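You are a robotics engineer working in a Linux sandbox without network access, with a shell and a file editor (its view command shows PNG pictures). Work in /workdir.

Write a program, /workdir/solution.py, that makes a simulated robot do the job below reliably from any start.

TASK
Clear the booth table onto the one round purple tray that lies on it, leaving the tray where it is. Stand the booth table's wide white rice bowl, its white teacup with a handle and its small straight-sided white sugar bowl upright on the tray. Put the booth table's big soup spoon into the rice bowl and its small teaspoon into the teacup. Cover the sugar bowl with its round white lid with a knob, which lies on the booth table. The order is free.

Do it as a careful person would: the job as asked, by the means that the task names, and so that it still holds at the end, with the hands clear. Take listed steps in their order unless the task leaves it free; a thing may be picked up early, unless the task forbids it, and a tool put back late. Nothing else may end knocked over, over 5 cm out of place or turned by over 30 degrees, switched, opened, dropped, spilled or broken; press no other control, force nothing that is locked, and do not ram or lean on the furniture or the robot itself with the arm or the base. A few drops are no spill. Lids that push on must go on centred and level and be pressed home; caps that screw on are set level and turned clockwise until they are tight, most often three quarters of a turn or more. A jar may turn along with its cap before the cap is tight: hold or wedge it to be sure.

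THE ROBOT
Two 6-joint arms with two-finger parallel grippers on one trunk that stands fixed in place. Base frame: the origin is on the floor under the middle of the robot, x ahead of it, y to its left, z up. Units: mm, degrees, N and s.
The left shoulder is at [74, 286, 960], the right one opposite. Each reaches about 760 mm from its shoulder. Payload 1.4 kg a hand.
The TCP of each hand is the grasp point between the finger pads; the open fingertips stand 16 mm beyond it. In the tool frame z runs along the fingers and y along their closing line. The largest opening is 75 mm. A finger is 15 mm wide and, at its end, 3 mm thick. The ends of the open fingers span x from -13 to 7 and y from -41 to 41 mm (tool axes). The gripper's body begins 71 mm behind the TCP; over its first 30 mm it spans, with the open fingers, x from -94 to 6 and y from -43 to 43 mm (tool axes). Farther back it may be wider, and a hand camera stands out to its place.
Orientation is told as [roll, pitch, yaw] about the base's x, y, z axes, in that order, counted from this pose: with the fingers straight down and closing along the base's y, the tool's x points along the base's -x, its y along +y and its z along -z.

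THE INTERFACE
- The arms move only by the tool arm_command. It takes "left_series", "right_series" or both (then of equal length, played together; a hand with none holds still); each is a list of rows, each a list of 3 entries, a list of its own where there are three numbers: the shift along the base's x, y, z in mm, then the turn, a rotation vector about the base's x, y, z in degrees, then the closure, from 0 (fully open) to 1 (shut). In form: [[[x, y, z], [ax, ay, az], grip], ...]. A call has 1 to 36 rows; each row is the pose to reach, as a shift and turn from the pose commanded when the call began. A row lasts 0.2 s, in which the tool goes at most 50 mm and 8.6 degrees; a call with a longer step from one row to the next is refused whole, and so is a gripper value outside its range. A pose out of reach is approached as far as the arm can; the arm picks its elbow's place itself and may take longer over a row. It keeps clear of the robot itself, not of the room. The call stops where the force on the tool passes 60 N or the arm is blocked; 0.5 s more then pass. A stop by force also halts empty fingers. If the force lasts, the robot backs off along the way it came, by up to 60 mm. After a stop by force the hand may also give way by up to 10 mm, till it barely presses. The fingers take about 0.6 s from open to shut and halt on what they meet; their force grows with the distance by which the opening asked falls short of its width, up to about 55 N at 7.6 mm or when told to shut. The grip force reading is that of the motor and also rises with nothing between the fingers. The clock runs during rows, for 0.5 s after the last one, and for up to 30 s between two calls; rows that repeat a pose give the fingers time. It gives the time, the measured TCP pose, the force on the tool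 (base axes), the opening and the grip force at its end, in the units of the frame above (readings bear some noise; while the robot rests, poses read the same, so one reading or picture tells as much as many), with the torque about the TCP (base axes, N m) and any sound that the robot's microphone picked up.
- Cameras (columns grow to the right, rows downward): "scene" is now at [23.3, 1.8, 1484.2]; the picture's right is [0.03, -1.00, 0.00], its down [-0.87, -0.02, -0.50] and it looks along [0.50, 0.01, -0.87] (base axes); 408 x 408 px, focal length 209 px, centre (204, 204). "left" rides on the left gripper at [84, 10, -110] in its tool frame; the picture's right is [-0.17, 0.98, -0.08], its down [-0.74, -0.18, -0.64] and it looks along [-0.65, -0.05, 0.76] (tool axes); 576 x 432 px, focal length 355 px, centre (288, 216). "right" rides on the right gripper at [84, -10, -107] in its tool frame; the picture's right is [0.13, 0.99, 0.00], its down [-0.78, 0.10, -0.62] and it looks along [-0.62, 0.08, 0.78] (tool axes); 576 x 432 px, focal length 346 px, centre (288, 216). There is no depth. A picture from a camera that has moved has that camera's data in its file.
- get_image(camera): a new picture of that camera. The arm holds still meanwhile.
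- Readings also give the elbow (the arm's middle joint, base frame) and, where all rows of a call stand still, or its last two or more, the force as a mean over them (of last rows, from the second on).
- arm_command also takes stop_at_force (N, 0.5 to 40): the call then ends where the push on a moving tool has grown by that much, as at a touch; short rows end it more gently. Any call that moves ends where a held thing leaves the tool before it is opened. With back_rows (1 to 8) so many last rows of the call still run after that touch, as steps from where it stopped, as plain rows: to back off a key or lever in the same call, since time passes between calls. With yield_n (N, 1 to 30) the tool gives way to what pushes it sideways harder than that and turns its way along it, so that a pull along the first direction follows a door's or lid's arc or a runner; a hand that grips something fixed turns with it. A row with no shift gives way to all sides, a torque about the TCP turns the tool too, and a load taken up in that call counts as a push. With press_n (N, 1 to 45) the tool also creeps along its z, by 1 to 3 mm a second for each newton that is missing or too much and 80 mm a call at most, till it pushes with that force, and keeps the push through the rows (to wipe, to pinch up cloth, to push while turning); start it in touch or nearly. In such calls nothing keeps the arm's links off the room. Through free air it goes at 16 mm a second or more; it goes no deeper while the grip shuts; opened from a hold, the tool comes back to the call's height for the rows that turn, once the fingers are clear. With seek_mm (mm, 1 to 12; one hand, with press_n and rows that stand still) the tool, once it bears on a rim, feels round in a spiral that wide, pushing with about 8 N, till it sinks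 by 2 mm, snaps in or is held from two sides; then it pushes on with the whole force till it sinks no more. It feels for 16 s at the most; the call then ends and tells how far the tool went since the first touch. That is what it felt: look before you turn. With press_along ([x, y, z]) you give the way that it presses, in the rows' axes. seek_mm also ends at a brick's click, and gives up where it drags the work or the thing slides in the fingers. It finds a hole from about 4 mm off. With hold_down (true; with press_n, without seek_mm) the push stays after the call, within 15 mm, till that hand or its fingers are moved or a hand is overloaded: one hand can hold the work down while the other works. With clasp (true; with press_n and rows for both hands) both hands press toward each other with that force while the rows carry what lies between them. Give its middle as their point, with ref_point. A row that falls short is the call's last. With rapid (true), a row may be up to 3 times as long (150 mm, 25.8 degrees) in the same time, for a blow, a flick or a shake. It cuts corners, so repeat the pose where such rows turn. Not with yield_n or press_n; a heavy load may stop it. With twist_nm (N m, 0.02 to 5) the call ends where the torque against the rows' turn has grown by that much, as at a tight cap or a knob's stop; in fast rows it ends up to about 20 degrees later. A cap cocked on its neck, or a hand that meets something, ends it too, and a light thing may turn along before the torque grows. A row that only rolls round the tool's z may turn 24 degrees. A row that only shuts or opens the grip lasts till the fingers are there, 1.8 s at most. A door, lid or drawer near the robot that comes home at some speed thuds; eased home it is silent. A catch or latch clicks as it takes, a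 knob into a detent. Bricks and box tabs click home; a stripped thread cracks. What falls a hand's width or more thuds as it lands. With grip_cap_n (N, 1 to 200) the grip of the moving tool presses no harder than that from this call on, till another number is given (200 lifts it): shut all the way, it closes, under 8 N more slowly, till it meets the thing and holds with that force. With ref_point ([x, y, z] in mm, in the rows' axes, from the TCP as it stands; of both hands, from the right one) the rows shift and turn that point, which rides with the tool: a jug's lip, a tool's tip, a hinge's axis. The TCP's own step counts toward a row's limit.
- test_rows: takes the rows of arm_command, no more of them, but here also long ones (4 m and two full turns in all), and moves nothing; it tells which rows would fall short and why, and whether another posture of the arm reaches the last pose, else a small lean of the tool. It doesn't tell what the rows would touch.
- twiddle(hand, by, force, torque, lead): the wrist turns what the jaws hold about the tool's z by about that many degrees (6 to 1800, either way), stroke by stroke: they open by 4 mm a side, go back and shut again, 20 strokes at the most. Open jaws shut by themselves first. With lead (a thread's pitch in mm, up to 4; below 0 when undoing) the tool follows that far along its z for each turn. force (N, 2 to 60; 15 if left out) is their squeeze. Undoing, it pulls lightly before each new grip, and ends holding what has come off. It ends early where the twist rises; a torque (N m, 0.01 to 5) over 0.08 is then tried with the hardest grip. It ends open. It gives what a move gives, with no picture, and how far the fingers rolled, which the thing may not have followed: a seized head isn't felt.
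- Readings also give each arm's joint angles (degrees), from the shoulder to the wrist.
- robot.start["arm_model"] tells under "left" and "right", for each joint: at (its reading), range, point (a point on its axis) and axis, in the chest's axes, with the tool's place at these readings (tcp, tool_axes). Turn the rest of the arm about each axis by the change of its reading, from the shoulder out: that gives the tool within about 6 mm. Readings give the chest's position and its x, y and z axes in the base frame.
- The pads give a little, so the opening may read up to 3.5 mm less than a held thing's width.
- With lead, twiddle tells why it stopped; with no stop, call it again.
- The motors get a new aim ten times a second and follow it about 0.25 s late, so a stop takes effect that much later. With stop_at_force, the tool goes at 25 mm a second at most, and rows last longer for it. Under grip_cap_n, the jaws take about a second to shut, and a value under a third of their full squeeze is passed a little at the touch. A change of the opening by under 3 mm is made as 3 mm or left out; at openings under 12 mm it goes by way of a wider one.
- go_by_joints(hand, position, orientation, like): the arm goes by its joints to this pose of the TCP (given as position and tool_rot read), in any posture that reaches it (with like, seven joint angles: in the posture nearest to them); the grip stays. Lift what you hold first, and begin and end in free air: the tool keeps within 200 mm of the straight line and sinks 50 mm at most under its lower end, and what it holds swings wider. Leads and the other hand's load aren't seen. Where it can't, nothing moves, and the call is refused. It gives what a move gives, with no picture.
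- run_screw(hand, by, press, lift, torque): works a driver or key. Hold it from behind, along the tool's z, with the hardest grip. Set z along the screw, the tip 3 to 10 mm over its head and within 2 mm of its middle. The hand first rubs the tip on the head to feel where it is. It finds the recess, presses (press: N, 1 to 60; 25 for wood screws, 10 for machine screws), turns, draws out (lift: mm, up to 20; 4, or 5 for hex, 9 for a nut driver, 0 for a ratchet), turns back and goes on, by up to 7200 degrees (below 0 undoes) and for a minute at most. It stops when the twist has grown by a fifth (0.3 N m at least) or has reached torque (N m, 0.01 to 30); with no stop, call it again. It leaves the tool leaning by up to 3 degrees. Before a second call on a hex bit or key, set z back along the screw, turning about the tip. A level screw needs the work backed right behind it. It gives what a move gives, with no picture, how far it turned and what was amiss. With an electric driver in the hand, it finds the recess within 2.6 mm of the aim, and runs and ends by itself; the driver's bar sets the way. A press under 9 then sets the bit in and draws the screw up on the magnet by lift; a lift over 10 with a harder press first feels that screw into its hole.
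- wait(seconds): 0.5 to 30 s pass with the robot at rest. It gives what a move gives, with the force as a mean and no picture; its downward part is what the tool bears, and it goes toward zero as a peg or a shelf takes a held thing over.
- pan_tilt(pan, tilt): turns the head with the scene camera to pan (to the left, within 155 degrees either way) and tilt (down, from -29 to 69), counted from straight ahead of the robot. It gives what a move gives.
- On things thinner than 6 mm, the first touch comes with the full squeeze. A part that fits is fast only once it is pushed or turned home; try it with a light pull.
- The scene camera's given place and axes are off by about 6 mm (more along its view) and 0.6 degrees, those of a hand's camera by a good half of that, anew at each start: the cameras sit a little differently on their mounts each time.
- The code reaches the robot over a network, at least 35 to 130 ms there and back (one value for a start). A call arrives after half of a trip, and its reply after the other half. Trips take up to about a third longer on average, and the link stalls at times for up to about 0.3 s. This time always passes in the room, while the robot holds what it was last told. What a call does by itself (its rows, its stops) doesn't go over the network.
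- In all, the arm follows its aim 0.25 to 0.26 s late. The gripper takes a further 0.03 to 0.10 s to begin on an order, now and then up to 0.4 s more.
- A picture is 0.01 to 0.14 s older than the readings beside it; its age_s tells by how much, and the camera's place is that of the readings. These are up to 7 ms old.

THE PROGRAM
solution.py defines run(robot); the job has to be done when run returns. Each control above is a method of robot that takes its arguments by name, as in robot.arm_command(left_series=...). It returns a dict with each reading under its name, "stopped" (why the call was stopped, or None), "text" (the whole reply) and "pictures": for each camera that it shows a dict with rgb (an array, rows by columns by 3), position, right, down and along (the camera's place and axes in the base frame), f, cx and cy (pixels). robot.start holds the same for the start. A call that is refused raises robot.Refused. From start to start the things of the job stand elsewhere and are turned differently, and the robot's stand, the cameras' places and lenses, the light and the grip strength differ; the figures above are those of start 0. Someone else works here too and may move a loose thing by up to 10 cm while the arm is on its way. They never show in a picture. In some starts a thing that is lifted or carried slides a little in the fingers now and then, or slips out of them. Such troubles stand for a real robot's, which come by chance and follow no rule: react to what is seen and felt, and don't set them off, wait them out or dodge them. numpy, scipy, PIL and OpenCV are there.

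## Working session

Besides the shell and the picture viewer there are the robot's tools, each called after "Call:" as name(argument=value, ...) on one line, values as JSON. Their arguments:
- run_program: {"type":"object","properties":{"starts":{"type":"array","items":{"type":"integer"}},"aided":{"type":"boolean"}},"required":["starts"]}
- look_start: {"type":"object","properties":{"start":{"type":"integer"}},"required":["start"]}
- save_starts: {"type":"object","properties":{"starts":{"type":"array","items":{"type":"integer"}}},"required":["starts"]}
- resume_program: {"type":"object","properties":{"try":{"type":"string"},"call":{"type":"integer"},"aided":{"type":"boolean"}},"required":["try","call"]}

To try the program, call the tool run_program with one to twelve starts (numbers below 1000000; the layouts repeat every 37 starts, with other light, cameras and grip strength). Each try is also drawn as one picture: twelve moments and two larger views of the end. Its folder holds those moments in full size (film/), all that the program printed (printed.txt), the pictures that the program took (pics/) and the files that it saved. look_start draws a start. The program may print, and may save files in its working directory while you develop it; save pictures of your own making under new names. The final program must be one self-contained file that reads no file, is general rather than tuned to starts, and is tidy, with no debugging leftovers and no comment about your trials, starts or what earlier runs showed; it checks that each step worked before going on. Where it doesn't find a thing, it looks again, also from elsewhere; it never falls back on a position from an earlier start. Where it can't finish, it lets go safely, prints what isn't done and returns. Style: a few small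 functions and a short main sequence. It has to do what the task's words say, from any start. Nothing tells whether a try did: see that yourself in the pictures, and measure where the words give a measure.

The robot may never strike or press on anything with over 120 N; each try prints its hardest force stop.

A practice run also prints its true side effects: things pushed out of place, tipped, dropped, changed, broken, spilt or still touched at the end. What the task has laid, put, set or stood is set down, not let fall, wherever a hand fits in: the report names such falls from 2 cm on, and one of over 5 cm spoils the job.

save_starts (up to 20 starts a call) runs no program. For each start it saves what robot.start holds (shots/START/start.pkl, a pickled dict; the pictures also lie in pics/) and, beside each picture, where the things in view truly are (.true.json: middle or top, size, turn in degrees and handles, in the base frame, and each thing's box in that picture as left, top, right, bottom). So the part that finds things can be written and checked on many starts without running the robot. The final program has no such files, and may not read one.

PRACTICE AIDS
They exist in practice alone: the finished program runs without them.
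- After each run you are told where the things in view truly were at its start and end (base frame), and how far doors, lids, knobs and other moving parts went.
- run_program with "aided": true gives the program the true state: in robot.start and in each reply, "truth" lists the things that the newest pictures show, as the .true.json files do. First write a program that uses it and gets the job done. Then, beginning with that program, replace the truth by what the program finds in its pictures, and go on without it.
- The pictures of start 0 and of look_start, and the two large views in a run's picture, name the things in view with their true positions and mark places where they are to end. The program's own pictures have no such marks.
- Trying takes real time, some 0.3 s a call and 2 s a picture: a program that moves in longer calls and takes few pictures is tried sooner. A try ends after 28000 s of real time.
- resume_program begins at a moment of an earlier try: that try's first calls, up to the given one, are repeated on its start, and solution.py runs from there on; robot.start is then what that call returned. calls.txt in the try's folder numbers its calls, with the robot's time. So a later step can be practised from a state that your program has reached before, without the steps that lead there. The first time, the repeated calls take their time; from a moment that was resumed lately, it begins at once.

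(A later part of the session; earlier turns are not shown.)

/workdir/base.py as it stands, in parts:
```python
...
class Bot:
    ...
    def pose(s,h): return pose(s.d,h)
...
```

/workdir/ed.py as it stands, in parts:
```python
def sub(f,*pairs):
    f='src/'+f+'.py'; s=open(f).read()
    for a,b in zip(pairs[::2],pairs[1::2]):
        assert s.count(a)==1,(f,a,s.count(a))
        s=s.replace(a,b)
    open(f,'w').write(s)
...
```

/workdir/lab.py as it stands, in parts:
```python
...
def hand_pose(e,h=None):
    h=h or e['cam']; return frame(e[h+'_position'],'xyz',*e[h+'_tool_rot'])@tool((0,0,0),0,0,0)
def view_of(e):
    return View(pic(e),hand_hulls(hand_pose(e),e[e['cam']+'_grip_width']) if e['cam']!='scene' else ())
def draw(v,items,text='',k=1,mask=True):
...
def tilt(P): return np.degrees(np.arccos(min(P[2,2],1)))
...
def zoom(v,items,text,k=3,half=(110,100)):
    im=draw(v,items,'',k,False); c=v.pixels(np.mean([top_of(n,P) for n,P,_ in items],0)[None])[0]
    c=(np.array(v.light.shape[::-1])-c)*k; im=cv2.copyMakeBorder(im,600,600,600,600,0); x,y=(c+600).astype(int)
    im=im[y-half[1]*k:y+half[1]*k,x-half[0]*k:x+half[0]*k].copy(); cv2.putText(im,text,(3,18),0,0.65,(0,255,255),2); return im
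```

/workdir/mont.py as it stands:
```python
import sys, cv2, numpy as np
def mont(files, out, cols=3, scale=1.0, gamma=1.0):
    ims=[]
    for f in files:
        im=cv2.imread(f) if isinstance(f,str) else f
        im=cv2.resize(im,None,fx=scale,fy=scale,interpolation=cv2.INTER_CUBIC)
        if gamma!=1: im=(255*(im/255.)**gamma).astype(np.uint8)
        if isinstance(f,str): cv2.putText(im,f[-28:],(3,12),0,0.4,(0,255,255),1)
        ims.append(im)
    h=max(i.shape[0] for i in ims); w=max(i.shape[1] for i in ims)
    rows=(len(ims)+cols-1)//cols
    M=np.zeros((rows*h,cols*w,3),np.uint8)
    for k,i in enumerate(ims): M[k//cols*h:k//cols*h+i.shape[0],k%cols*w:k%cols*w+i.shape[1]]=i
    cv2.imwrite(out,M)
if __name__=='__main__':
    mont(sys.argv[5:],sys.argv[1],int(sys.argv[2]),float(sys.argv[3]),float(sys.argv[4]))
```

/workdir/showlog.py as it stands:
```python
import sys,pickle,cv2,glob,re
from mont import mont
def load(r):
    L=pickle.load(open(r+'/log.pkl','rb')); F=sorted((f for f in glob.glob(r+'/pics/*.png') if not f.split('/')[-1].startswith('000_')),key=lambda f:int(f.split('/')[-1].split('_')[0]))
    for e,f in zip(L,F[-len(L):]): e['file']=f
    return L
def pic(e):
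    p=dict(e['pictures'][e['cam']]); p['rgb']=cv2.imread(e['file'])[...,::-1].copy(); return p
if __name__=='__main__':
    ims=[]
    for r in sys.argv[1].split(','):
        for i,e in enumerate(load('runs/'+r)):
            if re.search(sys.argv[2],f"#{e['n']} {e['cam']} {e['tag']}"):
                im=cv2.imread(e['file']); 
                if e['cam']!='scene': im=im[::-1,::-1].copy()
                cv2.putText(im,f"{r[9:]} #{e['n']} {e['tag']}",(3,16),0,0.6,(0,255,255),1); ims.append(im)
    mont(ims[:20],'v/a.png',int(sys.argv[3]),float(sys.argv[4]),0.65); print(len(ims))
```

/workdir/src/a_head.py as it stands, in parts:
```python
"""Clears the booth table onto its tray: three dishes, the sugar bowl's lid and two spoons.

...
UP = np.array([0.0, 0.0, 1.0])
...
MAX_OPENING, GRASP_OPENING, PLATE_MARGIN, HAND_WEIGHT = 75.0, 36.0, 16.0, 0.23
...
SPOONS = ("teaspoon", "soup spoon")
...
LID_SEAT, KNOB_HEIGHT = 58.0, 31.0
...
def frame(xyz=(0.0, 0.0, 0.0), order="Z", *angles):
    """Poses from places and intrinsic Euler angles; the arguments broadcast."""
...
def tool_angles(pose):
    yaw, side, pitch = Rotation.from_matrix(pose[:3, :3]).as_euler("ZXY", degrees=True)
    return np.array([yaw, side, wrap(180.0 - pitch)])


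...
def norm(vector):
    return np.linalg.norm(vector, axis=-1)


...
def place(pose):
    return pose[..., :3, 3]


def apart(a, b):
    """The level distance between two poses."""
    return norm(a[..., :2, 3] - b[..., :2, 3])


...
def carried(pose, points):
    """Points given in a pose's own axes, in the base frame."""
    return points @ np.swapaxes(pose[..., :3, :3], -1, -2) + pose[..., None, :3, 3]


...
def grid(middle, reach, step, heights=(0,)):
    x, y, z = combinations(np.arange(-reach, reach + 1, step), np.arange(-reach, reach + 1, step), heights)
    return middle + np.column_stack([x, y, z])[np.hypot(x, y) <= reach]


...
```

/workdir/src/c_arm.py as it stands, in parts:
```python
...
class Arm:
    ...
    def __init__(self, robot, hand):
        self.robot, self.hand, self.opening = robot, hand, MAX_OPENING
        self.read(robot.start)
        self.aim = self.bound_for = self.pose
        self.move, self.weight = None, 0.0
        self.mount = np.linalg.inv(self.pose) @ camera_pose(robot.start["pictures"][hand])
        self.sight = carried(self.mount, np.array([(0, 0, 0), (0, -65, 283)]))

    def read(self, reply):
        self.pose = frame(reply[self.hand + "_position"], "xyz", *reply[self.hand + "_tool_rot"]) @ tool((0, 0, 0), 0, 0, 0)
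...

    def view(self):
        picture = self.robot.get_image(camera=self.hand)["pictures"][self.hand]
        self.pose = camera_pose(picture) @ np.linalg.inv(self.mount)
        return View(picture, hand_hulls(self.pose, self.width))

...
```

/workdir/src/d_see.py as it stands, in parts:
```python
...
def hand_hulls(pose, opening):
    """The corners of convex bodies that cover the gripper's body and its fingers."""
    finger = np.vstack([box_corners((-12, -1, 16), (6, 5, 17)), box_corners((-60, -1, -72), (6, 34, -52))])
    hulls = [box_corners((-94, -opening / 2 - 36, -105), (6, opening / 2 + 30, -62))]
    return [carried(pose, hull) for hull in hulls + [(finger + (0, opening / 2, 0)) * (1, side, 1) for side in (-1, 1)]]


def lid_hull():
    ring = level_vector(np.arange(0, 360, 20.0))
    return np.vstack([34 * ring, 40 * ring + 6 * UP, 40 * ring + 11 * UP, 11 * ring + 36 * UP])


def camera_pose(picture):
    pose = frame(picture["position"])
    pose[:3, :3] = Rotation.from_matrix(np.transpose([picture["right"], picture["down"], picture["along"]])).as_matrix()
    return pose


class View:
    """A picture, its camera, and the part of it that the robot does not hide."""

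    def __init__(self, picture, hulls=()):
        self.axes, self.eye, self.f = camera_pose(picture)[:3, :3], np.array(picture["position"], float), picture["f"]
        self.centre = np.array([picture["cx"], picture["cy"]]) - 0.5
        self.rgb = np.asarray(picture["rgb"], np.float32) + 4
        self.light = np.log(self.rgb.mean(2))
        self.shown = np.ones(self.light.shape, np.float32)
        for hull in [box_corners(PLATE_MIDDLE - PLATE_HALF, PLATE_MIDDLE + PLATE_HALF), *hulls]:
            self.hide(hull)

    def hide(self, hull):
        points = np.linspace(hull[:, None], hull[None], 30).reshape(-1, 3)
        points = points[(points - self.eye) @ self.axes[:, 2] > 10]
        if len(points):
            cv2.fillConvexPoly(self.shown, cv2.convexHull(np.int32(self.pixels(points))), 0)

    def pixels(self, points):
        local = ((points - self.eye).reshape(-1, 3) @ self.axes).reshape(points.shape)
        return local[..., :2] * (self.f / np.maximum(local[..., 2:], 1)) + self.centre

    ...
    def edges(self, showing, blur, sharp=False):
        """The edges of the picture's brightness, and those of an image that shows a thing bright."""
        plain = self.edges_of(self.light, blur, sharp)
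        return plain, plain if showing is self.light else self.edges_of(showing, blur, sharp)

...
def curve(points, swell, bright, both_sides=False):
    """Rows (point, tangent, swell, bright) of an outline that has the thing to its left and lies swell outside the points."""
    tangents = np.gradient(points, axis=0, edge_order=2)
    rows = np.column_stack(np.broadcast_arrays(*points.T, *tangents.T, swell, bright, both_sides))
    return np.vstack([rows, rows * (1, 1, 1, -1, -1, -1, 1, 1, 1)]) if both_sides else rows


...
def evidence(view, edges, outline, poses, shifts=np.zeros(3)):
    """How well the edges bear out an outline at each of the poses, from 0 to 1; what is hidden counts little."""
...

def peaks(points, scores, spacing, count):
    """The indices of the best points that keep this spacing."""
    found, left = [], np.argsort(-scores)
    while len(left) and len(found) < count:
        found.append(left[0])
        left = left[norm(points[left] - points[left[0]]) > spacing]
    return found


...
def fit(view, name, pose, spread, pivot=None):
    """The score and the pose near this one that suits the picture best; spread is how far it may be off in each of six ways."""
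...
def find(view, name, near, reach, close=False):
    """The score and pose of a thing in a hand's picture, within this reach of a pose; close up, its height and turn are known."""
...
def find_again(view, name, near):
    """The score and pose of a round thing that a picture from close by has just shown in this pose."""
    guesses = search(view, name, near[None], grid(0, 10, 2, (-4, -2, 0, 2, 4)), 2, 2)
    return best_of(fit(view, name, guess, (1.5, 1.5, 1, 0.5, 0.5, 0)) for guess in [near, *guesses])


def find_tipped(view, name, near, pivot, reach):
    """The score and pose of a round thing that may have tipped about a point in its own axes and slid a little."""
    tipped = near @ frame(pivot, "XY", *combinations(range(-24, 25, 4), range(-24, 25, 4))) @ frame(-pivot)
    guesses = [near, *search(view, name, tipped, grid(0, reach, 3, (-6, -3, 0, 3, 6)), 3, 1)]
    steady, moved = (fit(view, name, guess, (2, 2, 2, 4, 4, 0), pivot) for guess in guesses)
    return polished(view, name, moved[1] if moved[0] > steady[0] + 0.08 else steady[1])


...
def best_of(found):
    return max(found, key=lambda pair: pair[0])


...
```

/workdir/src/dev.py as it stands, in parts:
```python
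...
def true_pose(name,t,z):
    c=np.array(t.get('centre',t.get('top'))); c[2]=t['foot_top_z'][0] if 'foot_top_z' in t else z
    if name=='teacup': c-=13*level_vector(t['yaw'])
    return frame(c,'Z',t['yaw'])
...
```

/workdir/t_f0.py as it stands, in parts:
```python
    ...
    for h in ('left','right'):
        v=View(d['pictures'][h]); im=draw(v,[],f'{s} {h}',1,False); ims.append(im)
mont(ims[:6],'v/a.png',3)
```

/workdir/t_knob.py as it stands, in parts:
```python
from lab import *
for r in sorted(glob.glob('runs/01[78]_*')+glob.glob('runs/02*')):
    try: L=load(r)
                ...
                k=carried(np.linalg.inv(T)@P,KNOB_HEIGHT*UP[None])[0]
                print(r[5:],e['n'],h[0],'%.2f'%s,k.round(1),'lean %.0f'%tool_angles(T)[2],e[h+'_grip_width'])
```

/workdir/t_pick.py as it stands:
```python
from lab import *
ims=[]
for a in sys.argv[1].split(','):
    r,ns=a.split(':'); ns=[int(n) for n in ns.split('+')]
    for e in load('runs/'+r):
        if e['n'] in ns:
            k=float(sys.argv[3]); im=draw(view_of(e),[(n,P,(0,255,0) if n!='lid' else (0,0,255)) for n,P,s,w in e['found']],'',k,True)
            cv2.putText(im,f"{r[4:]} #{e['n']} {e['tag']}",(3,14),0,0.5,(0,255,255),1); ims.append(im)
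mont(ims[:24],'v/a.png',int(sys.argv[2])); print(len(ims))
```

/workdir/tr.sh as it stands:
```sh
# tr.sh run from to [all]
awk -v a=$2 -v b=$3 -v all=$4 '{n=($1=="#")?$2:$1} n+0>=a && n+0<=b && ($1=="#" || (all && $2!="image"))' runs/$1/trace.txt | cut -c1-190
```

View /workdir/v/a.png

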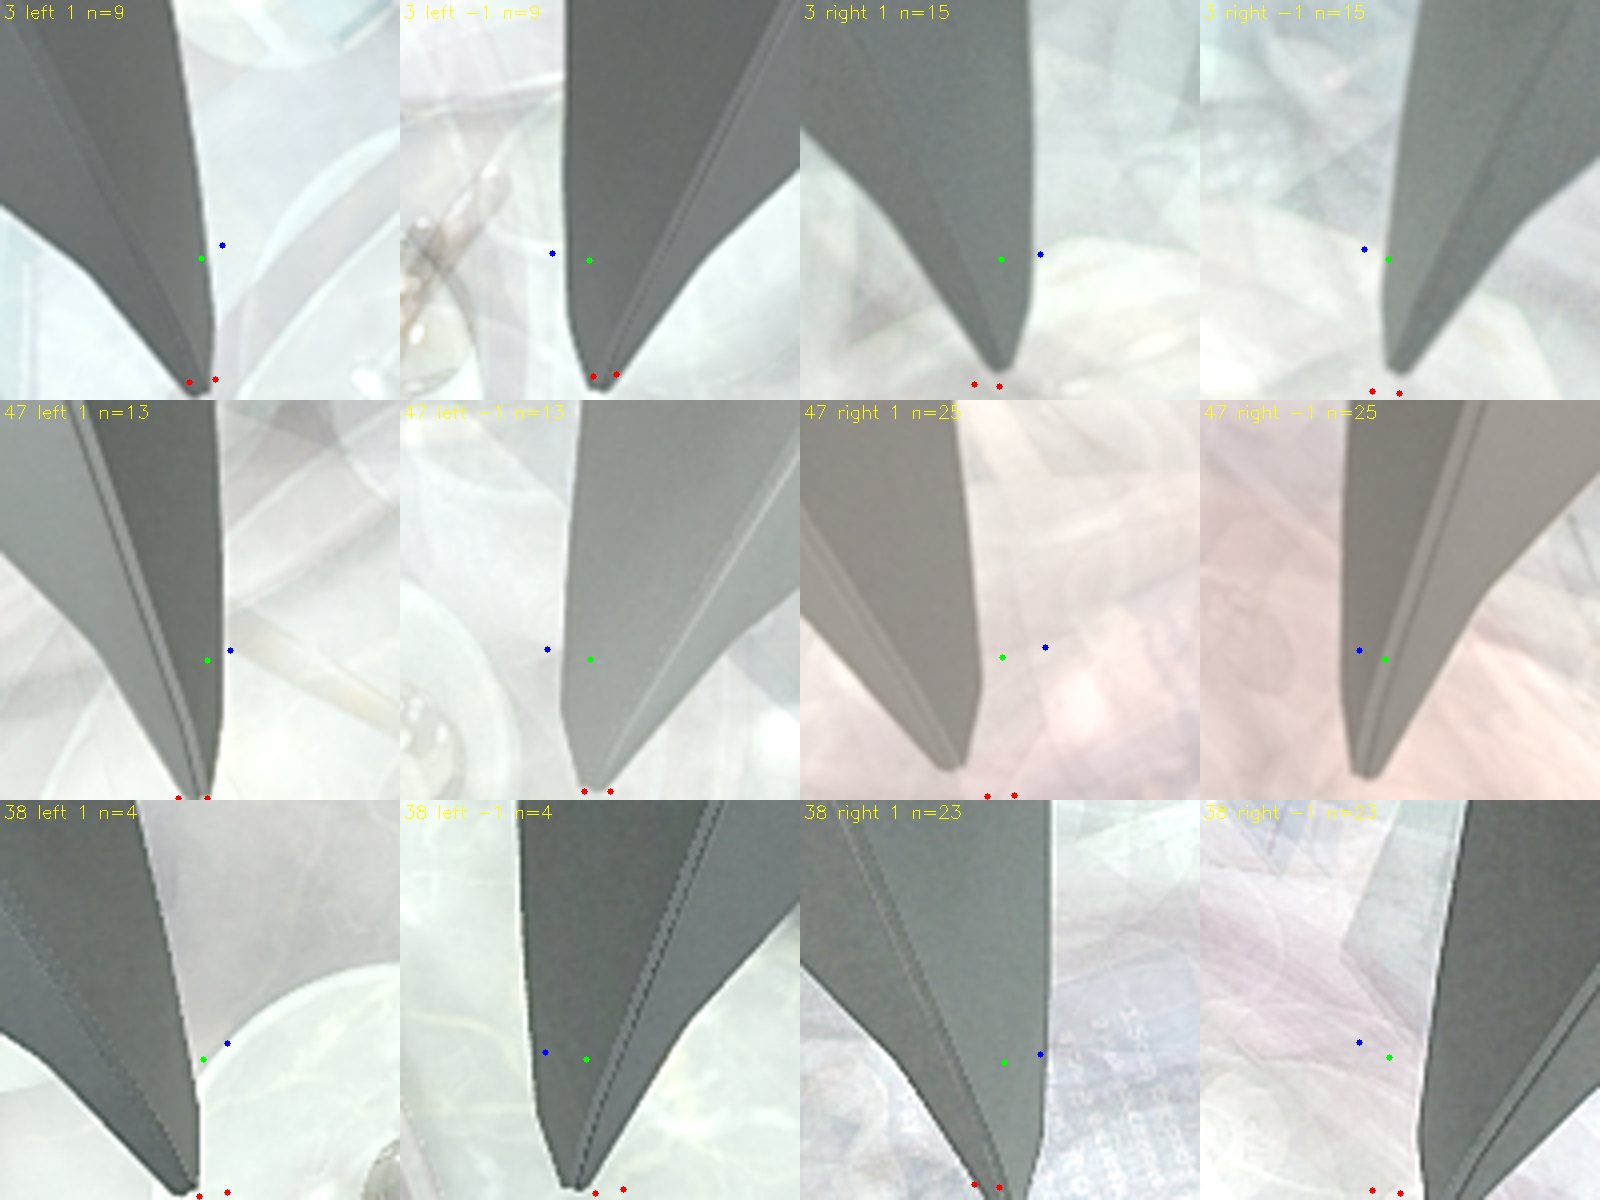

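```bash
cd /workdir && cat > t_f2.py <<'E'
from lab import *
import pickle
from scipy import optimize
def outl(p,w):
    c=np.array([(6,p[0],-4),(6,p[1],16),(6,0,16),(p[2],0,16),(p[3],0,-14)])+(0,w/2,0)
    return np.vstack([curve(np.linspace(a,b,n+2)[1:-1][::-s]*(1,s,1),0,1) for s in (1,-1) for a,b,n in zip(c,c[1:],(8,3,3,6))])
D=[]
for f in sorted(glob.glob('shots/*/start.pkl')):
    d=pickle.load(open(f,'rb'))
    for h in ('left','right'):
        v=View(d['pictures'][h]); v.shown[:]=1
        D.append((f.split('/')[1]+h[0],v,hand_pose(d,h),d[h+'_grip_width'],[v.edges(v.light,b,True) for b in (2.0,1.0)]))
        v.rgb=None
p=np.array([9,2,-5,-24.]); S={}
def sc(d,p,s,k): return evidence(d[1],d[4][k],outl(p,d[3]),d[2]@frame(s))
for it in range(3):
    for d in D:
        g=grid(0,12,1.5,np.arange(-12,13,1.5)); s=g[sc(d,p,g,0).argmax()]
        g=grid(s,3,0.4,np.arange(-3,3.1,0.4)); e=sc(d,p,g,1); S[d[0]]=(g[e.argmax()],e.max())
    A=np.array([s for s,_ in S.values()]); print(p,np.median(A,0),A.std(0),np.mean([e for _,e in S.values()]))
    for k in (0,1):
        p=optimize.minimize(lambda p:-sum(sc(d,p,S[d[0]][0],k) for d in D),p,method='Nelder-Mead',options=dict(xatol=.05,fatol=.01,initial_simplex=p+np.vstack([np.zeros(4),np.diag([1,.5,2,5])]))).x
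print(p)
print(' '.join(f'{k}{s}{e:.2f}' for k,(s,e) in S.items()))
E
python3 t_f2.py
```

```text
[  9.   2.  -5. -24.] [ 0.2 -0.6 -0.2] [3.  2.  3.5] 0.5127372723938344
[  6.8   3.2  -4.2 -26.7] [ 0.2 -0.6 -0. ] [3.  2.  3.5] 0.6956064894905293
[  6.7   3.2  -4.4 -27.2] [ 0.2 -0.6 -0.2] [3.  2.  3.5] 0.7024715811173519
[  6.6   3.1  -4.7 -27.4]
0l[ 4.7 -1.3 -4. ]0.69 0r[ 0.9 -0.2 -0.9]0.68 1l[-1.7 -0.2  4.3]0.77 1r[-2.8 -0.6  4.3]0.71 10l[-3.2 -2.8 -3.2]0.76 10r[ 3.2 -2.4 -3.6]0.67 11l[ 0.2 -0.2 -1.7]0.73 11r[-1.7  3.6  3.6]0.67 12l[ 5.4 -0.9  1. ]0.74 12r[-2.4 -1.7  0.5]0.71 13l[-2.1 -0.6 -1.2]0.69 13r[-3.2  1.3 -0.2]0.65 14l[ 5.1  3.6 -4. ]0.69 14r[-4.8  2.5  2.2]0.63 15l[2.4 1.3 0.2]0.69 15r[-2.4  2.8  3.5]0.78 16l[ 0.9  0.2 -0.5]0.69 16r[-3.6 -4.7  6.6]0.70 17l[ 0.2 -0.2 -5.1]0.79 17r[ 0.9  4.3 -5.8]0.72 18l[-0.6 -4.3  0.6]0.72 18r[ 6.6 -1.7 -4. ]0.65 19l[-2.8 -0.9  0.5]0.72 19r[-7.3 -1.7  5. ]0.70 2l[-2.8 -1.7  0.2]0.72 2r[ 0.9  1.3 -5.4]0.69 20l[0.2 4.3 1.7]0.75 20r[ 1.3 -1.7  0.6]0.67 21l[-1.7 -2.8  0.2]0.70 21r[ 5.8  1.3 -2.1]0.57 22l[ 2.1 -1.3 -0.6]0.62 22r[-0.2 -0.9 -3.9]0.72 23l[-0.6  0.6  4.3]0.76 23r[ 4.7 -1.7 -3.6]0.63 24l[-0.9  0.9  2.4]0.73 24r[-3.2  1.3  2.8]0.63 25l[ 3.2 -2.4  1.7]0.73 25r[-2.1  0.9  0.2]0.71 26l[ 0.6 -1.3 -4. ]0.78 26r[-3.2  0.2 -1.7]0.72 3l[2.1 0.6 0.9]0.77 3r[-1.  -0.9 -1.2]0.65 37l[ 2.8  0.9 -5. ]0.71 37r[ 5.4  0.6 -8. ]0.71 4l[ 0.9 -1.7 -0.5]0.76 4r[-0.9 -1.3  0.5]0.68 46l[ 2.4 -0.2  2.1]0.61 46r[ 2.5  2.4 -4.8]0.74 5l[-1.3 -0.6  0.2]0.69 5r[ 0.9 -1.7 -9.9]0.66 52l[-1.7 -1.7  1. ]0.72 52r[-1.  -0.9  3.3]0.75 6l[-0.6  2.8 -1.6]0.72 6r[ 3.2 -2.4 -6.2]0.71 7l[-2.5 -0.2 -0.1]0.55 7r[-0.9  2.4  1.2]0.72 74l[ 1.3  2.1 -0.2]0.76 74r[ 2.1 -4.3  3.5]0.66 8l[ 6.9  1.3 -3.9]0.76 8r[ 6.6 -0.9 -7. ]0.69 83l[ 2.8 -3.6 -3.5]0.69 83r[ 1.3 -3.6 -2.8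]0.73 89l[ 0.6 -1.7 -1.4]0.72 89r[ 0.9 -1.3  0.2]0.69 9l[-3.6 -0.6  1. ]0.69 9r[-3.2 -0.2  7.7]0.73
```

```bash
cd /workdir && cat ed.py && cat > e20.py <<'E'
from ed import *
sub('d_see','''    def __init__(self, picture, hulls=()):
        self.axes, self.eye, self.f = camera_pose(picture)[:3, :3], np.array(picture["position"], float), picture["f"]
''','''    def __init__(self, picture, hulls=(), error=0.0):
        self.axes, self.eye, self.f = camera_pose(picture)[:3, :3], np.subtract(picture["position"], error), picture["f"]
''','''def peaks(''','''def finger_evidence(view, poses, opening):
    """How well a hand's picture shows the dark ends of its fingers at each of the tool poses."""
    corners = np.array([(6, 6.6, -4), (6, 3.1, 16), (6, 0, 16), (-4.7, 0, 16), (-27.4, 0, -14)]) + (0, opening / 2, 0)
    outline = [curve(np.linspace(start, end, count)[1:-1][::-side] * (1, side, 1), 0, 1)
               for side in (-1, 1) for start, end, count in zip(corners, corners[1:], (10, 5, 5, 8))]
    return evidence(view, view.edges(view.light, 1.3, True), np.vstack(outline), poses)


def peaks(''')
sub('c_arm','''        self.sight = carried(self.mount, np.array([(0, 0, 0), (0, -65, 283)]))
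''','''        self.sight = carried(self.mount, np.array([(0, 0, 0), (0, -65, 283)]))
        self.mount_errors, self.mount_evidence = grid(0, 13, 1, range(-13, 14)), 0.0
''','''    def view(self):
        picture =''','''    def view(self):
        """A picture from the hand; where the wide open fingers have shown tells how far the camera sits off its given place."""
        picture =''','''        return View(picture, hand_hulls(self.pose, self.width))''','''        if self.opening == MAX_OPENING:
            self.mount_evidence += finger_evidence(View(picture), self.pose @ frame(self.mount_errors), self.width)
        error = self.pose[:3, :3] @ self.mount_errors[np.argmax(self.mount_evidence - norm(self.mount_errors) / 300)]
        SPY.log[-1]["error"] = error; print("#", SPY.n, "mount", self.hand, error @ self.pose[:3, :3], file=SPY.trace)
        return View(picture, hand_hulls(self.pose, self.width), error)''')
E
python3 e20.py; sed -i "s/if e\['cam'\]!='scene' else ())/if e['cam']!='scene' else (),e.get('error',0.0))/" lab.py
cat > t_f3.py <<'E'
from lab import *
G=grid(0,13,1,range(-13,14))
for r in ('020_start3','020_start47','020_start38','020_start9'):
    L=load('runs/'+r)
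    for h in ('left','right'):
        E=[e for e in L if e['cam']==h and e[h+'_grip_width']>74][:8]; tot=0; out=[]
        for e in E:
            t0=time.time(); ev=finger_evidence(View(pic(e)),hand_pose(e)@frame(G),e[h+'_grip_width']); tot=tot+ev; dt=time.time()-t0
            out.append('%s%.2f'%(G[ev.argmax()].astype(int),ev.max()))
        print(r,h,G[tot.argmax()],*out,'%.2fs'%dt)
E
python3 t_f3.py
```

```text
def sub(f,*pairs):
    f='src/'+f+'.py'; s=open(f).read()
    for a,b in zip(pairs[::2],pairs[1::2]):
        assert s.count(a)==1,(f,a,s.count(a))
        s=s.replace(a,b)
    open(f,'w').write(s)
def swap(f,start,end,text):
    f='src/'+f+'.py'; s=open(f).read(); i=s.index(start); j=s.index(end,i) if end else len(s)
    open(f,'w').write(s[:i]+text+s[j:])
020_start3 left [2. 1. 2.] [2 1 2]0.60 [2 1 1]0.74 [2 1 2]0.79 [2 0 2]0.69 [2 1 2]0.71 [2 1 1]0.75 [2 0 2]0.69 [2 0 2]0.66 0.15s
020_start3 right [-1. -1. -2.] [-6 -3  7]0.43 [-2  0  0]0.55 [-1 -1 -1]0.62 [-1  0 -1]0.42 [-1 -1 -2]0.65 [-1 -1  0]0.41 [-1 -1 -1]0.41 [-1 -1 -3]0.71 0.14s
020_start47 left [0. 0. 1.] [0 0 2]0.61 [0 0 1]0.70 [-1  0  1]0.58 [0 0 0]0.74 [-8 -3 13]0.36 [-7  2 12]0.55 [-1  0  1]0.63 [0 0 1]0.56 0.16s
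020_start47 right [ 1.  4. -5.] [ 1  4 -5]0.66 [ 1  4 -5]0.67 [-6  2  6]0.51 [ 1  4 -5]0.64 [ 0  3 -7]0.32 [ 0  3 -6]0.36 [ 1  3 -4]0.59 [ 0  4 -3]0.43 0.15s
020_start38 left [-1.  3.  2.] [-1  3  2]0.69 [-1  3  2]0.71 [0 3 0]0.68 [-1  3  3]0.45 0.16s
020_start38 right [ 6. -4. -3.] [ 6 -4 -2]0.61 [ 6 -4 -2]0.57 [ 6 -5 -2]0.69 [ 0 -4 -9]0.34 [ 6 -5 -2]0.58 [ 5 -5 -2]0.48 [ 6 -4 -2]0.63 [ 6 -4 -4]0.40 0.14s
020_start9 left [-4. -1.  2.] [-3  0  1]0.46 [-3 -1  2]0.67 [-3  0  1]0.73 [-3 -1  0]0.35 [-3  0  1]0.48 [-5 -1  2]0.59 [-4 -1  2]0.63 [-4 -1  1]0.46 0.14sTraceback (most recent call last):
  File "/workdir/t_f3.py", line 10, in <module>
    print(r,h,G[tot.argmax()],*out,'%.2fs'%dt)
                ^^^^^^^^^^
AttributeError: 'int' object has no attribute 'argmax'
```

```bash
cd /workdir && cat > t_id.py <<'E'
from lab import *
from multiprocessing import Pool
def job(r):
    out=[]
    try: L=load(r)
    except Exception: return out
    for e in L:
        if e['cam']=='scene' or e[e['cam']+'_grip_width']<70: continue
        for n,P,s,w in e['found']:
            if w=='observe' and n in SPOONS and tilt(P)<15:
                T={m:norm(np.subtract(e['T'][m]['centre'],place(P))[:2]) for m in SPOONS if m in e['T']}
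                true=min(T,key=T.get) if T and min(T.values())<60 else '-'
                v=view_of(e); near=frame((*place(P)[:2],np.clip(P[2,3],745,765)))
                F=[find(v,m,near,51) for m in SPOONS]
                out.append(f"{r[5:]} {e['n']} asked {n[:4]} true {true[:4]}  tea {F[0][0]:.2f} soup {F[1][0]:.2f} apart {apart(F[0][1],F[1][1]):.0f}")
    return out
with Pool(2) as p:
    for o in p.map(job,sorted(glob.glob('runs/01[78]_*')+glob.glob('runs/02*')+glob.glob('runs/008*')),1): print('\n'.join(o))
E
timeout 560 python3 t_id.py | sort -k6,6 -k8,8 | awk '{printf "%s:%s %s %s %s %s | ", $1,$2,$6,$8,$10,$12} NR%4==0{print ""}'
```

```text
multiprocessing.pool.RemoteTraceback: 
"""
Traceback (most recent call last):
  File "/workdir/t_id.py", line 9, in job
    for n,P,s,w in e['found']:
                   ~^^^^^^^^^
KeyError: 'found'
"""

The above exception was the direct cause of the following exception:

Traceback (most recent call last):
  File "/workdir/t_id.py", line 18, in <module>
    for o in p.map(job,sorted(glob.glob('runs/01[78]_*')+glob.glob('runs/02*')+glob.glob('runs/008*')),1): print('\n'.join(o))
             ~~~~~^^^^^^^^^^^^^^^^^^^^^^^^^^^^^^^^^^^^^^^^^^^^^^^^^^^^^^^^^^^^^^^^^^^^^^^^^^^^^^^^^^^^^^^
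KeyError: 'found'
```

```bash
cd /workdir && cat > t_id.py <<'E'
from lab import *
from multiprocessing import Pool
def job(r):
    out=[]
    try: L=load(r)
    except Exception: return out
    for e in L:
        if e['cam']=='scene' or e[e['cam']+'_grip_width']<70: continue
        v=None
        for n in SPOONS:
            t=e['T'].get(n)
            if not t or t['centre'][2]>780: continue
            P=true_pose(n,t,750); v=v or view_of(e)
            if norm(v.pixels(place(P)[None])[0]-(288,135))>90 or norm(place(P)-v.eye)>340: continue
            F=[find(v,m,P,51) for m in SPOONS]
            out.append(f"{r[5:].replace('_start','/')}:{e['n']} {n[:4]} {F[0][0]:.2f} {F[1][0]:.2f} {apart(F[0][1],F[1][1]):.0f}")
    return out
with Pool(2) as p:
    for o in p.map(job,sorted(glob.glob('runs/01[78]_*')+glob.glob('runs/02*')+glob.glob('runs/008*')),1): print('\n'.join(o))
E
timeout 570 python3 t_id.py | grep . | sort -k2,2 -k3,3 | awk '{printf "%s | ", $0} NR%4==0{print ""}'
```

```text
017/2:180 soup 0.36 0.46 23 | 017/2:182 soup 0.36 0.50 16 | 018/38:233 soup 0.40 0.46 8 | 008/1:33 soup 0.41 0.53 3 | 
017/0:181 soup 0.41 0.54 9 | 018/3:310 soup 0.41 0.58 4 | 020/47:194 soup 0.41 0.60 24 | 008/3:33 soup 0.42 0.55 4 | 
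018/3:255 soup 0.42 0.60 15 | 018/47:236 soup 0.42 0.59 4 | 018/47:238 soup 0.42 0.65 17 | 017/2:163 soup 0.43 0.61 5 | 
018/38:236 soup 0.43 0.57 2 | 018/3:329 soup 0.43 0.58 13 | 020/38:256 soup 0.43 0.49 46 | 020/38:259 soup 0.43 0.58 9 | 
020/47:196 soup 0.43 0.62 23 | 008/10:33 soup 0.44 0.65 15 | 008/13:33 soup 0.44 0.62 3 | 018/3:287 soup 0.44 0.57 14 | 
018/3:358 soup 0.44 0.54 11 | 017/0:183 soup 0.45 0.60 9 | 017/2:161 soup 0.45 0.62 6 | 018/3:356 soup 0.45 0.61 11 | 
008/6:33 soup 0.46 0.67 14 | 018/3:331 soup 0.46 0.58 7 | 008/4:36 soup 0.47 0.54 13 | 017/9:239 soup 0.47 0.65 19 | 
018/3:308 soup 0.47 0.58 19 | 018/9:210 soup 0.47 0.64 13 | 020/3:204 soup 0.47 0.56 2 | 020/3:225 soup 0.47 0.59 19 | 
008/26:31 soup 0.48 0.56 15 | 008/2:36 soup 0.48 0.61 14 | 017/3:192 soup 0.48 0.59 3 | 020/3:202 soup 0.48 0.61 5 | 
020/3:227 soup 0.48 0.58 4 | 020/9:202 soup 0.48 0.63 14 | 008/7:33 soup 0.49 0.51 7 | 008/15:36 soup 0.50 0.61 16 | 
008/20:36 soup 0.50 0.67 10 | 017/3:194 soup 0.50 0.57 11 | 018/3:257 soup 0.51 0.57 10 | 017/9:237 soup 0.52 0.70 11 | 
018/3:289 soup 0.52 0.56 10 | 008/9:33 soup 0.53 0.66 14 | 018/9:208 soup 0.53 0.66 16 | 020/9:200 soup 0.55 0.64 15 | 
018/47:206 teas 0.35 0.31 9 | 017/3:143 teas 0.38 0.27 14 | 020/3:156 teas 0.40 0.32 13 | 017/3:176 teas 0.41 0.34 9 | 
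018/47:214 teas 0.44 0.32 17 | 017/3:185 teas 0.45 0.33 14 | 018/47:203 teas 0.45 0.27 23 | 018/3:221 teas 0.46 0.30 21 | 
020/3:172 teas 0.46 0.32 17 | 020/3:126 teas 0.48 0.34 19 | 017/3:174 teas 0.49 0.38 18 | 018/47:179 teas 0.49 0.32 20 | 
008/2:30 teas 0.50 0.31 7 | 017/0:141 teas 0.50 0.32 14 | 017/0:144 teas 0.50 0.29 16 | 018/47:124 teas 0.50 0.38 27 | 
017/2:131 teas 0.51 0.38 10 | 017/2:133 teas 0.51 0.36 18 | 017/3:164 teas 0.51 0.38 20 | 018/38:202 teas 0.51 0.33 19 | 
018/47:127 teas 0.51 0.37 17 | 018/47:217 teas 0.51 0.33 19 | 020/47:261 teas 0.51 0.35 30 | 008/4:30 teas 0.53 0.32 14 | 
018/3:188 teas 0.53 0.36 18 | 018/47:181 teas 0.53 0.31 20 | 020/38:218 teas 0.53 0.31 19 | 020/3:170 teas 0.53 0.36 15 | 
018/3:186 teas 0.54 0.33 17 | 020/47:233 teas 0.54 0.39 24 | 008/9:27 teas 0.55 0.32 15 | 017/3:150 teas 0.55 0.39 15 | 
017/3:183 teas 0.55 0.42 15 | 018/47:150 teas 0.55 0.30 24 | 018/47:158 teas 0.55 0.38 25 | 008/3:30 teas 0.56 0.36 17 | 
017/3:116 teas 0.56 0.39 12 | 017/3:140 teas 0.56 0.35 18 | 017/3:152 teas 0.56 0.33 21 | 017/3:166 teas 0.56 0.35 18 | 
017/9:153 teas 0.56 0.34 19 | 018/9:169 teas 0.56 0.31 22 | 020/38:184 teas 0.56 0.36 20 | 008/10:30 teas 0.57 0.35 20 | 
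018/38:168 teas 0.57 0.38 13 | 018/38:199 teas 0.57 0.32 19 | 018/47:160 teas 0.57 0.36 19 | 020/3:123 teas 0.57 0.37 17 | 
008/1:30 teas 0.58 0.38 19 | 020/3:153 teas 0.58 0.36 20 | 020/9:164 teas 0.58 0.39 56 | 008/20:30 teas 0.59 0.41 21 | 
017/3:119 teas 0.59 0.36 17 | 020/38:187 teas 0.59 0.37 16 | 018/3:218 teas 0.60 0.37 14 | 008/13:30 teas 0.61 0.39 23 | 
008/6:30 teas 0.61 0.43 23 | 018/38:171 teas 0.61 0.39 18 | 017/9:151 teas 0.62 0.35 18 | 018/9:167 teas 0.62 0.35 19 | 
008/15:30 teas 0.63 0.31 18 | 008/7:30 teas 0.63 0.41 18 | 020/38:215 teas 0.63 0.33 15 | 020/9:162 teas 0.64 0.37 17 | 
```

```bash
cd /workdir && cat > t_seat.py <<'E'
from lab import *
ims=[]
for r in sorted(glob.glob('runs/01[3-8]_*')+glob.glob('runs/02*')):
    try: L=load(r)
    except Exception: continue
    bowl=None
    for e in L:
        for n,P,s,w in e.get('found',[]):
            if n=='sugar bowl' and w=='observe': bowl=P
            if w=='seated':
                v=view_of(e); T=e['T']; d=np.subtract(T['lid']['centre'],T['sugar bowl']['centre'])
                def gape(b,l):
                    rise=np.linalg.inv(b@frame(LID_SEAT*UP))@l; return '%4.1f+%3.1f'%(rise[2,3],36.4*norm(rise[2,:2]))
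                s1,lid=find_tipped(v,'lid',bowl@frame(LID_SEAT*UP),8.7*UP,15)
                v.hide(carried(lid,lid_hull())); s2,b2=find_again(v,'sugar bowl',bowl)
                s3,b3=best_of(fit(v,'sugar bowl',g,(1.5,1.5,1.5,3,3,0)) for g in (b2,lid@frame(-LID_SEAT*UP)))
                print(r[5:],e['n'],d,T['lid'].get('tilt'),'%.2f %.2f %.2f'%(s1,s2,s3),gape(bowl,lid),'|',gape(b2,lid),'|',gape(b3,lid),'lean %.0f'%tool_angles(hand_pose(e))[2])
                ims.append(zoom(v,[('lid',lid,(0,0,255)),('sugar bowl',b3,(0,255,0))],f'{r[5:]} {d}',1,(140,130)))
mont(ims,'v/a.png',6)
E
python3 t_seat.py
```

```text
013_start0 114 [-14.  -6.  50.] 0 0.70 0.37 0.39  5.3+0.8 | 11.0+0.9 | 10.8+3.0 lean 50
013_start1 116 [-1.  0. 44.] 0 0.71 0.43 0.42 -0.7+0.8 |  0.3+0.6 | -0.3+2.0 lean 33
013_start3 100 [ 1.  0. 44.] 0 0.70 0.43 0.45 -0.9+0.8 | -0.0+1.1 | -0.9+3.0 lean 51
017_start0 136 [ 1. -1. 43.] 0 0.69 0.34 0.34 -0.8+1.7 |  0.1+1.7 | -0.2+2.2 lean 59
017_start2 126 [ 0. -1. 43.] 0 0.74 0.49 0.50 -0.8+2.3 | -1.0+2.5 | -0.8+2.0 lean 43
017_start3 111 [ 1.  1. 44.] 0 0.70 0.44 0.46 -0.2+1.4 | -0.7+1.4 | -0.7+2.6 lean 49
017_start9 146 [ 0.  0. 43.] 0 0.62 0.04 0.04 -0.1+2.2 | -2.2+2.2 | -1.8+2.6 lean 61
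018_start3 135 [ 3.  0. 49.] 10 0.67 0.49 0.49  4.8+5.2 |  5.0+5.2 |  4.7+4.8 lean 58
018_start3 181 [ 0. -1. 44.] 0 0.67 0.24 0.25  0.0+1.3 | -2.0+1.5 | -2.9+3.4 lean 49
018_start38 163 [ 1. -1. 44.] 0 0.75 0.37 0.39 -0.8+2.1 |  0.4+2.0 |  0.6+1.3 lean 35
018_start47 119 [ 0.  0. 44.] 0 0.68 0.43 0.43 -1.1+1.6 |  0.3+1.4 | -0.7+5.0 lean 34
018_start9 125 [ 4.  0. 48.] 15 0.64 0.15 0.24  5.7+8.3 |  5.1+8.2 |  0.5+2.2 lean 57
018_start9 162 [-1. -1. 43.] 0 0.68 0.41 0.41  0.6+1.8 |  0.7+1.8 |  2.1+3.6 lean 29
020_start3 118 [ 0. -1. 44.] 0 0.64 0.41 0.41  0.9+2.1 |  0.1+2.2 |  0.1+1.4 lean 57
020_start38 179 [ 1.  0. 44.] 0 0.67 0.40 0.40 -0.6+1.8 |  1.2+1.9 |  0.8+1.6 lean 52
020_start47 136 [ 0.  0. 44.] 0 0.71 0.43 0.47  3.0+1.2 |  2.3+1.5 |  0.5+5.3 lean 42
020_start47 189 [ 2.  1. 44.] 0 0.66 0.43 0.43  0.6+2.0 |  0.9+2.2 |  0.5+3.3 lean 43
```

View /workdir/v/a.png

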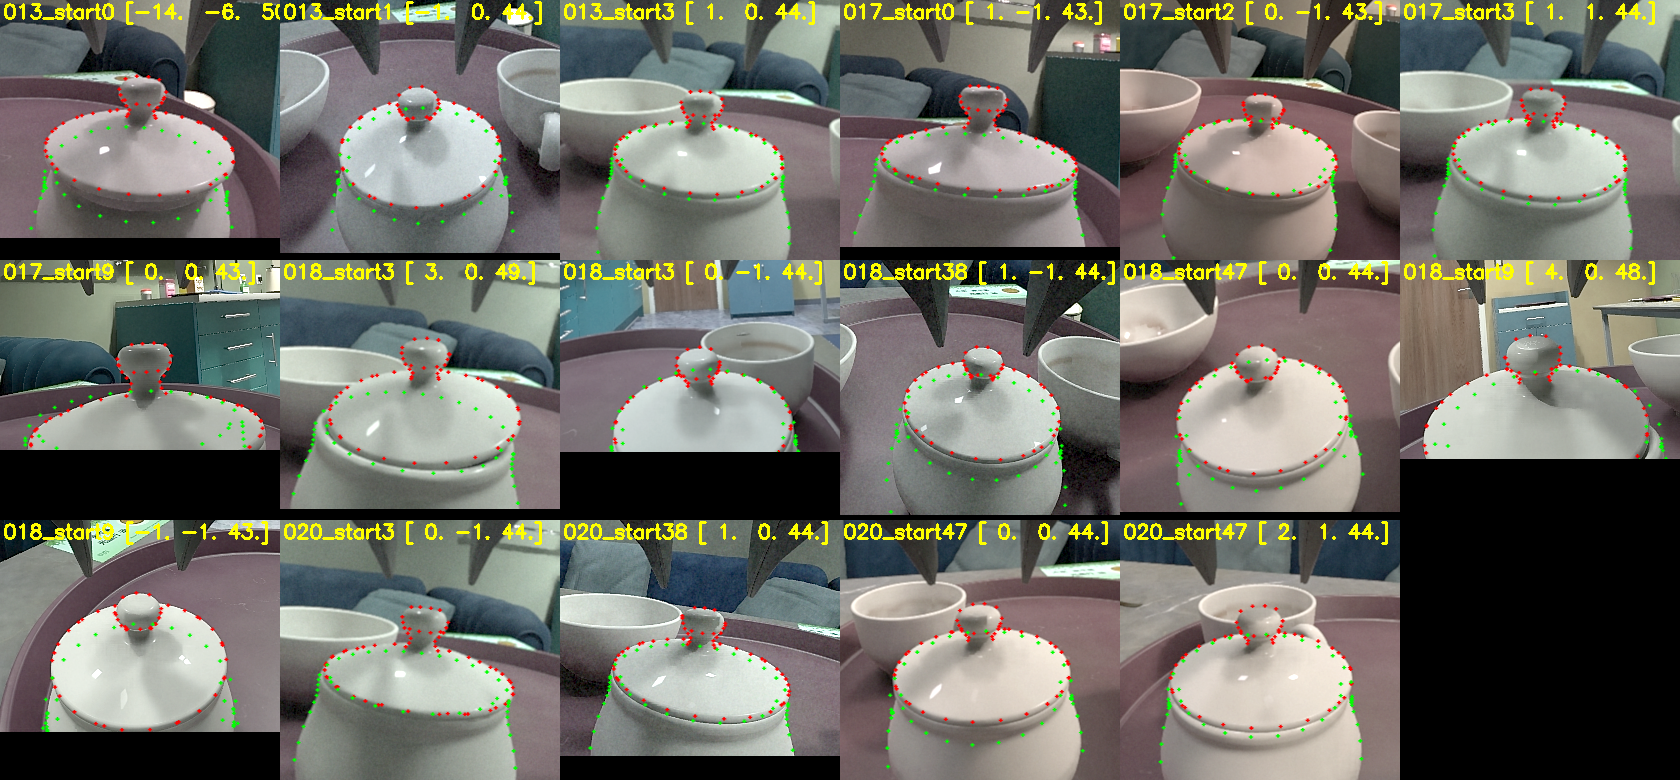

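```bash
cd /workdir && bash tr.sh 020_start9 82 122 1| grep -v survey | cut -c1-160; bash tr.sh 020_start3 119 160 | grep -v survey | cut -c1-160; python3 t_pick.py 020_start9:87+93+98+100,020_start3:156+158 3 1
```

```text
# 83    head error [-4.  -6.7 -4.2]
84 196.1 l 34 [ 963.2 -340.1 -141.8] [696.7, 287.5, 927.4] [32.3, 25.5, -104.0] F [1.5, 0.9, -1.1] w 74.9 0.0 
#   85 observe lid 0.76 [763.5 271.3 776.9] yaw -0 tilt [ 0.1 -3.1] ([762.0, 273.0, 774.0], 95.0, 0, [756.0, 792.0])
# 85 MOVE lid left 4.3  [-0.  0. 55.] [-0.  0. 55.]
86 201.1 l 16 [-245.3  222.5   24.7] [452.7, 507.6, 958.2] [10.3, -9.0, -2.2] F [5.6, 1.4, 3.4] w 74.9 0.0 
#   87 observe sugar bowl 0.81 [539.  515.4 792.5] yaw 15 tilt [ 1.1 -1. ] ([537.0, 510.0, 792.0], -6.0, 0, [759.0, 824.0])
88 204.3 l 9 [ 192.6 -214.7  -75.3] [643.6, 293.4, 892.6] [22.5, -28.1, -26.4] F [-0.4, 1.0, 0.3] w 74.9 0.0 
#   89 observe lid 0.70 [766.  273.7 779.4] yaw -0 tilt [ 1.2 -0.8] ([762.0, 273.0, 774.0], 95.0, 0, [756.0, 792.0])
90 206.9 l 7 [ 55.2 -19.9 -54.8] [702.0, 271.5, 843.5] [0.4, -55.8, -0.5] F [4.9, -1.0, 0.6] w 35.9 0.0 
#   91 observe lid 0.67 [766.3 274.5 778.6] yaw -0 tilt [-0.   1.7] ([762.0, 273.0, 774.0], 95.0, 0, [756.0, 792.0])
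92 209.4 l 6 [ 60.4   2.8 -15.9] [761.7, 274.9, 823.7] [0.1, -55.6, 0.0] F [-11.8, 0.2, 0.3] w 35.9 0.0 
#   93 observe lid 0.59 [766.6 273.3 778.2] yaw -0 tilt [0.3 1.4] ([762.0, 273.0, 774.0], 95.0, 0, [756.0, 792.0])
94 211.9 l 6 [  0.4  -4.9 -31.2] [762.3, 271.8, 794.8] [0.1, -55.4, -0.2] F [-4.3, 0.9, 1.8] w 35.9 0.1 
95 213.2 l 3 [0. 0. 0.] [762.9, 271.8, 795.3] [0.2, -55.8, -0.3] F [-4.5, 0.2, 1.8] w 18.2 56.7 
#   95 gripped 18.2 lid 0.00 [768.9 271.8 782. ] yaw -0 tilt [ 0.1 -0.8] ([763.0, 275.0, 774.0], 95.0, 0, [756.0, 792.0])
96 215.4 l 8 [ 7.8 -0.4 53.2] [763.1, 272.0, 821.4] [0.3, -56.2, -0.3] F [15.6, -0.1, -3.2] w 18.2 56.8 
97 219.6 l 18 [-295.9  243.7   56.5] [473.7, 513.0, 890.1] [-0.6, -54.4, 0.9] F [4.6, 2.5, -1.6] w 18.2 56.7 
#   98 held lid 0.53 [476.7 512.9 873.1] yaw 0 tilt [-1.   2.8] ([475.0, 512.0, 871.0], 98.0, 2, [851.0, 890.0])
#   98 observe sugar bowl 0.41 [544.4 512.4 796. ] yaw 1 tilt [ 5.1 13.9] ([537.0, 510.0, 792.0], -6.0, 0, [759.0, 824.0])
99 224.9 l 13 [ 93.8 -10.2 -20. ] [563.2, 505.0, 875.4] [7.3, -44.2, -6.0] F [-6.3, -3.2, -0.2] w 18.2 56.9 
#   100 held lid 0.49 [563.5 506.4 857.5] yaw 0 tilt [ 4.8 12.3] ([560.0, 508.0, 856.0], 97.0, 12, [827.0, 885.0])
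#   100 observe sugar bowl 0.23 [537.5 509.8 797.7] yaw 1 tilt [ 5.3 13.7] ([537.0, 510.0, 792.0], -6.0, 0, [759.0, 824.0])
# 100 Trouble: the sugar bowl is not where it should be
101 230.7 l 16 [ 192.8 -232.6  -43.6] [756.1, 271.7, 832.9] [0.2, -54.2, -0.7] F [-9.4, 0.2, 1.6] w 18.2 56.9 
#   102 held lid 0.52 [759.2 271.2 815.5] yaw -1 tilt [-0.1  4.6] ([756.0, 274.0, 811.0], 100.0, 4, [790.0, 832.0])
103 233.9 l 6 [10.8 -0.2 13.5] [764.9, 272.8, 827.7] [0.5, -59.0, -0.2] F [10.8, -1.4, -2.5] w 18.2 57.1 
104 235.5 l 5 [ -0.8  -1.6 -27.4] [767.2, 271.4, 818.9] [0.1, -59.7, -0.3] F [-12.6, 1.6, 1.1] w 18.2 57.1 
105 236.7 l 3 [-1.9  2.2 -6.2] [765.8, 272.2, 814.1] [0.6, -59.1, -0.4] F [-10.2, 0.3, 0.5] w 18.2 57.0 
106 237.8 l 3 [ 0.9 -0.5 -3.9] [767.5, 272.3, 813.5] [0.4, -59.6, -0.4] F [-4.8, -0.6, 1.9] w 18.2 56.7 
107 239.2 l 3 [-2.  -0.6 -7.8] [765.2, 272.5, 802.8] [0.2, -59.3, -0.4] F [-15.5, 0.7, 2.4] w 18.2 56.8 
108 240.3 l 3 [ 1.  -0.1 -0.3] [765.8, 271.7, 802.1] [0.5, -59.4, -0.5] F [-5.6, 0.7, 0.2] w 18.2 57.1 
109 241.5 l 3 [ 0.   0.3 -4. ] [764.8, 271.7, 798.3] [0.5, -59.1, -0.5] F [-6.2, 0.5, 1.8] w 18.2 56.9 
110 242.7 l 3 [ 0.  1. -4.] [765.6, 272.0, 796.3] [0.5, -59.2, -0.5] F [-5.2, 0.7, 1.1] w 18.2 57.3 
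111 243.8 l 3 [ 1.9  0.3 -1.8] [768.1, 272.9, 796.0] [0.2, -59.9, -0.4] F [-10.0, 0.9, 1.8] w 18.2 56.6 
#   111 down lid 0.00 [775.  272.9 783.1] yaw -0 tilt [ 0.1 -4.9] ([770.0, 274.0, 774.0], 101.0, 1, [755.0, 794.0])
112 245.0 l 3 [-1.3  0.1  6. ] [768.3, 272.2, 796.5] [0.2, -59.9, -0.3] F [5.9, 0.8, 0.1] w 18.2 57.3 
113 247.2 l 3 [0. 0. 0.] [768.2, 271.9, 796.4] [0.2, -59.9, -0.4] F [-0.3, 0.9, 0.3] w 34.3 0.1 
114 249.3 l 8 [ 3.3 -0.1 54.6] [769.4, 272.1, 838.5] [0.2, -60.5, -0.4] F [6.6, -0.1, -2.2] w 34.3 0.1 
115 250.7 l 4 [ -2.   -0.7 -12.1] [768.3, 272.2, 833.8] [0.2, -60.3, -0.4] F [-0.9, 0.3, 0.9] w 34.3 0.1 
116 252.1 l 3 [0. 0. 0.] [768.3, 272.1, 833.9] [0.0, -60.3, -0.2] F [2.5, 0.4, 0.5] w 50.2 0.0 
117 254.0 l 7 [ 1.5 -0.1 39.6] [769.3, 271.6, 864.9] [0.0, -60.6, -0.2] F [15.6, -0.9, -2.0] w 50.2 0.0 
118 261.4 l 34 [-1036.4   353.5   201.9] [-266.0, 625.5, 1074.2] [-0.2, -29.6, 135.2] F [5.7, -3.8, -6.2] w 50.2 0.0 
# 120    head error [-2.  -8.4 -4.1]
121 272.2 l 34 [ 971.3 -340.1 -142.1] [704.8, 288.6, 931.5] [33.0, 25.5, -103.7] F [15.5, -2.9, 0.8] w 74.9 0.1 
#   122 observe lid 0.76 [771.4 273.3 777.6] yaw -0 tilt [-0.3 -2.8] ([770.0, 274.0, 774.0], 101.0, 0, [756.0, 792.0])
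# 122 MOVE lid left inf  [ -0.1   0.  -30. ] [ -0.   0. -30.]
# 122 Trouble: no hand can move the lid
# 121    head error [-13.4  11.1  28.6]
#   123 observe teaspoon 0.57 [243.9 211.6 772.6] yaw 17 tilt [ 0.4 -1.3] ([260.0, 193.0, 767.0], 17.0, 0, [760.0, 774.0])
# 123 MOVE teaspoon left 4.5 RELAY [ 17.2   0.  -14. ] [-90.   0. -14.]
#   126 observe teaspoon 0.48 [246.5 195.9 764.4] yaw 18 tilt [ 0.1 -0.5] ([260.0, 193.0, 767.0], 17.0, 0, [760.0, 774.0])
#   128 observe teaspoon 0.48 [250.8 193.4 750.5] yaw 18 tilt [-0.2  0.7] ([260.0, 193.0, 767.0], 17.0, 0, [760.0, 774.0])
# 134    touch [-1.5 -0.1  4.8]
#   135 gripped 7.4 teaspoon 0.00 [242.  198.9 768. ] yaw 18 tilt [1. 1.] ([256.0, 202.0, 767.0], 17.0, 2, [760.0, 774.0])
#   145 down teaspoon 0.00 [278.5  92.9 768.3] yaw -90 tilt [0.6 0.4] ([276.0, 74.0, 767.0], -91.0, 3, [759.0, 775.0])
# 151    head error [-13.4  11.1  28.6]
#   153 observe teaspoon 0.58 [265.7  76.  773.5] yaw -90 tilt [ 0.5 -0. ] ([276.0, 74.0, 767.0], -91.0, 3, [759.0, 775.0])
# 153 MOVE teaspoon right 1.0  [89.8  0.  10. ] [ 50.5 -17.9  65.9]
#   156 observe teaspoon 0.42 [268.4  89.1 776.8] yaw -92 tilt [-1.6  0. ] ([276.0, 74.0, 767.0], -91.0, 3, [759.0, 775.0])
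#   158 observe teaspoon 0.08 [255.7  97.7 784.1] yaw -81 tilt [0.2 0. ] ([335.0, 21.0, 767.0], -106.0, 12, [757.0, 777.0])
# 158 Trouble: the teaspoon is not where it should be
6
```

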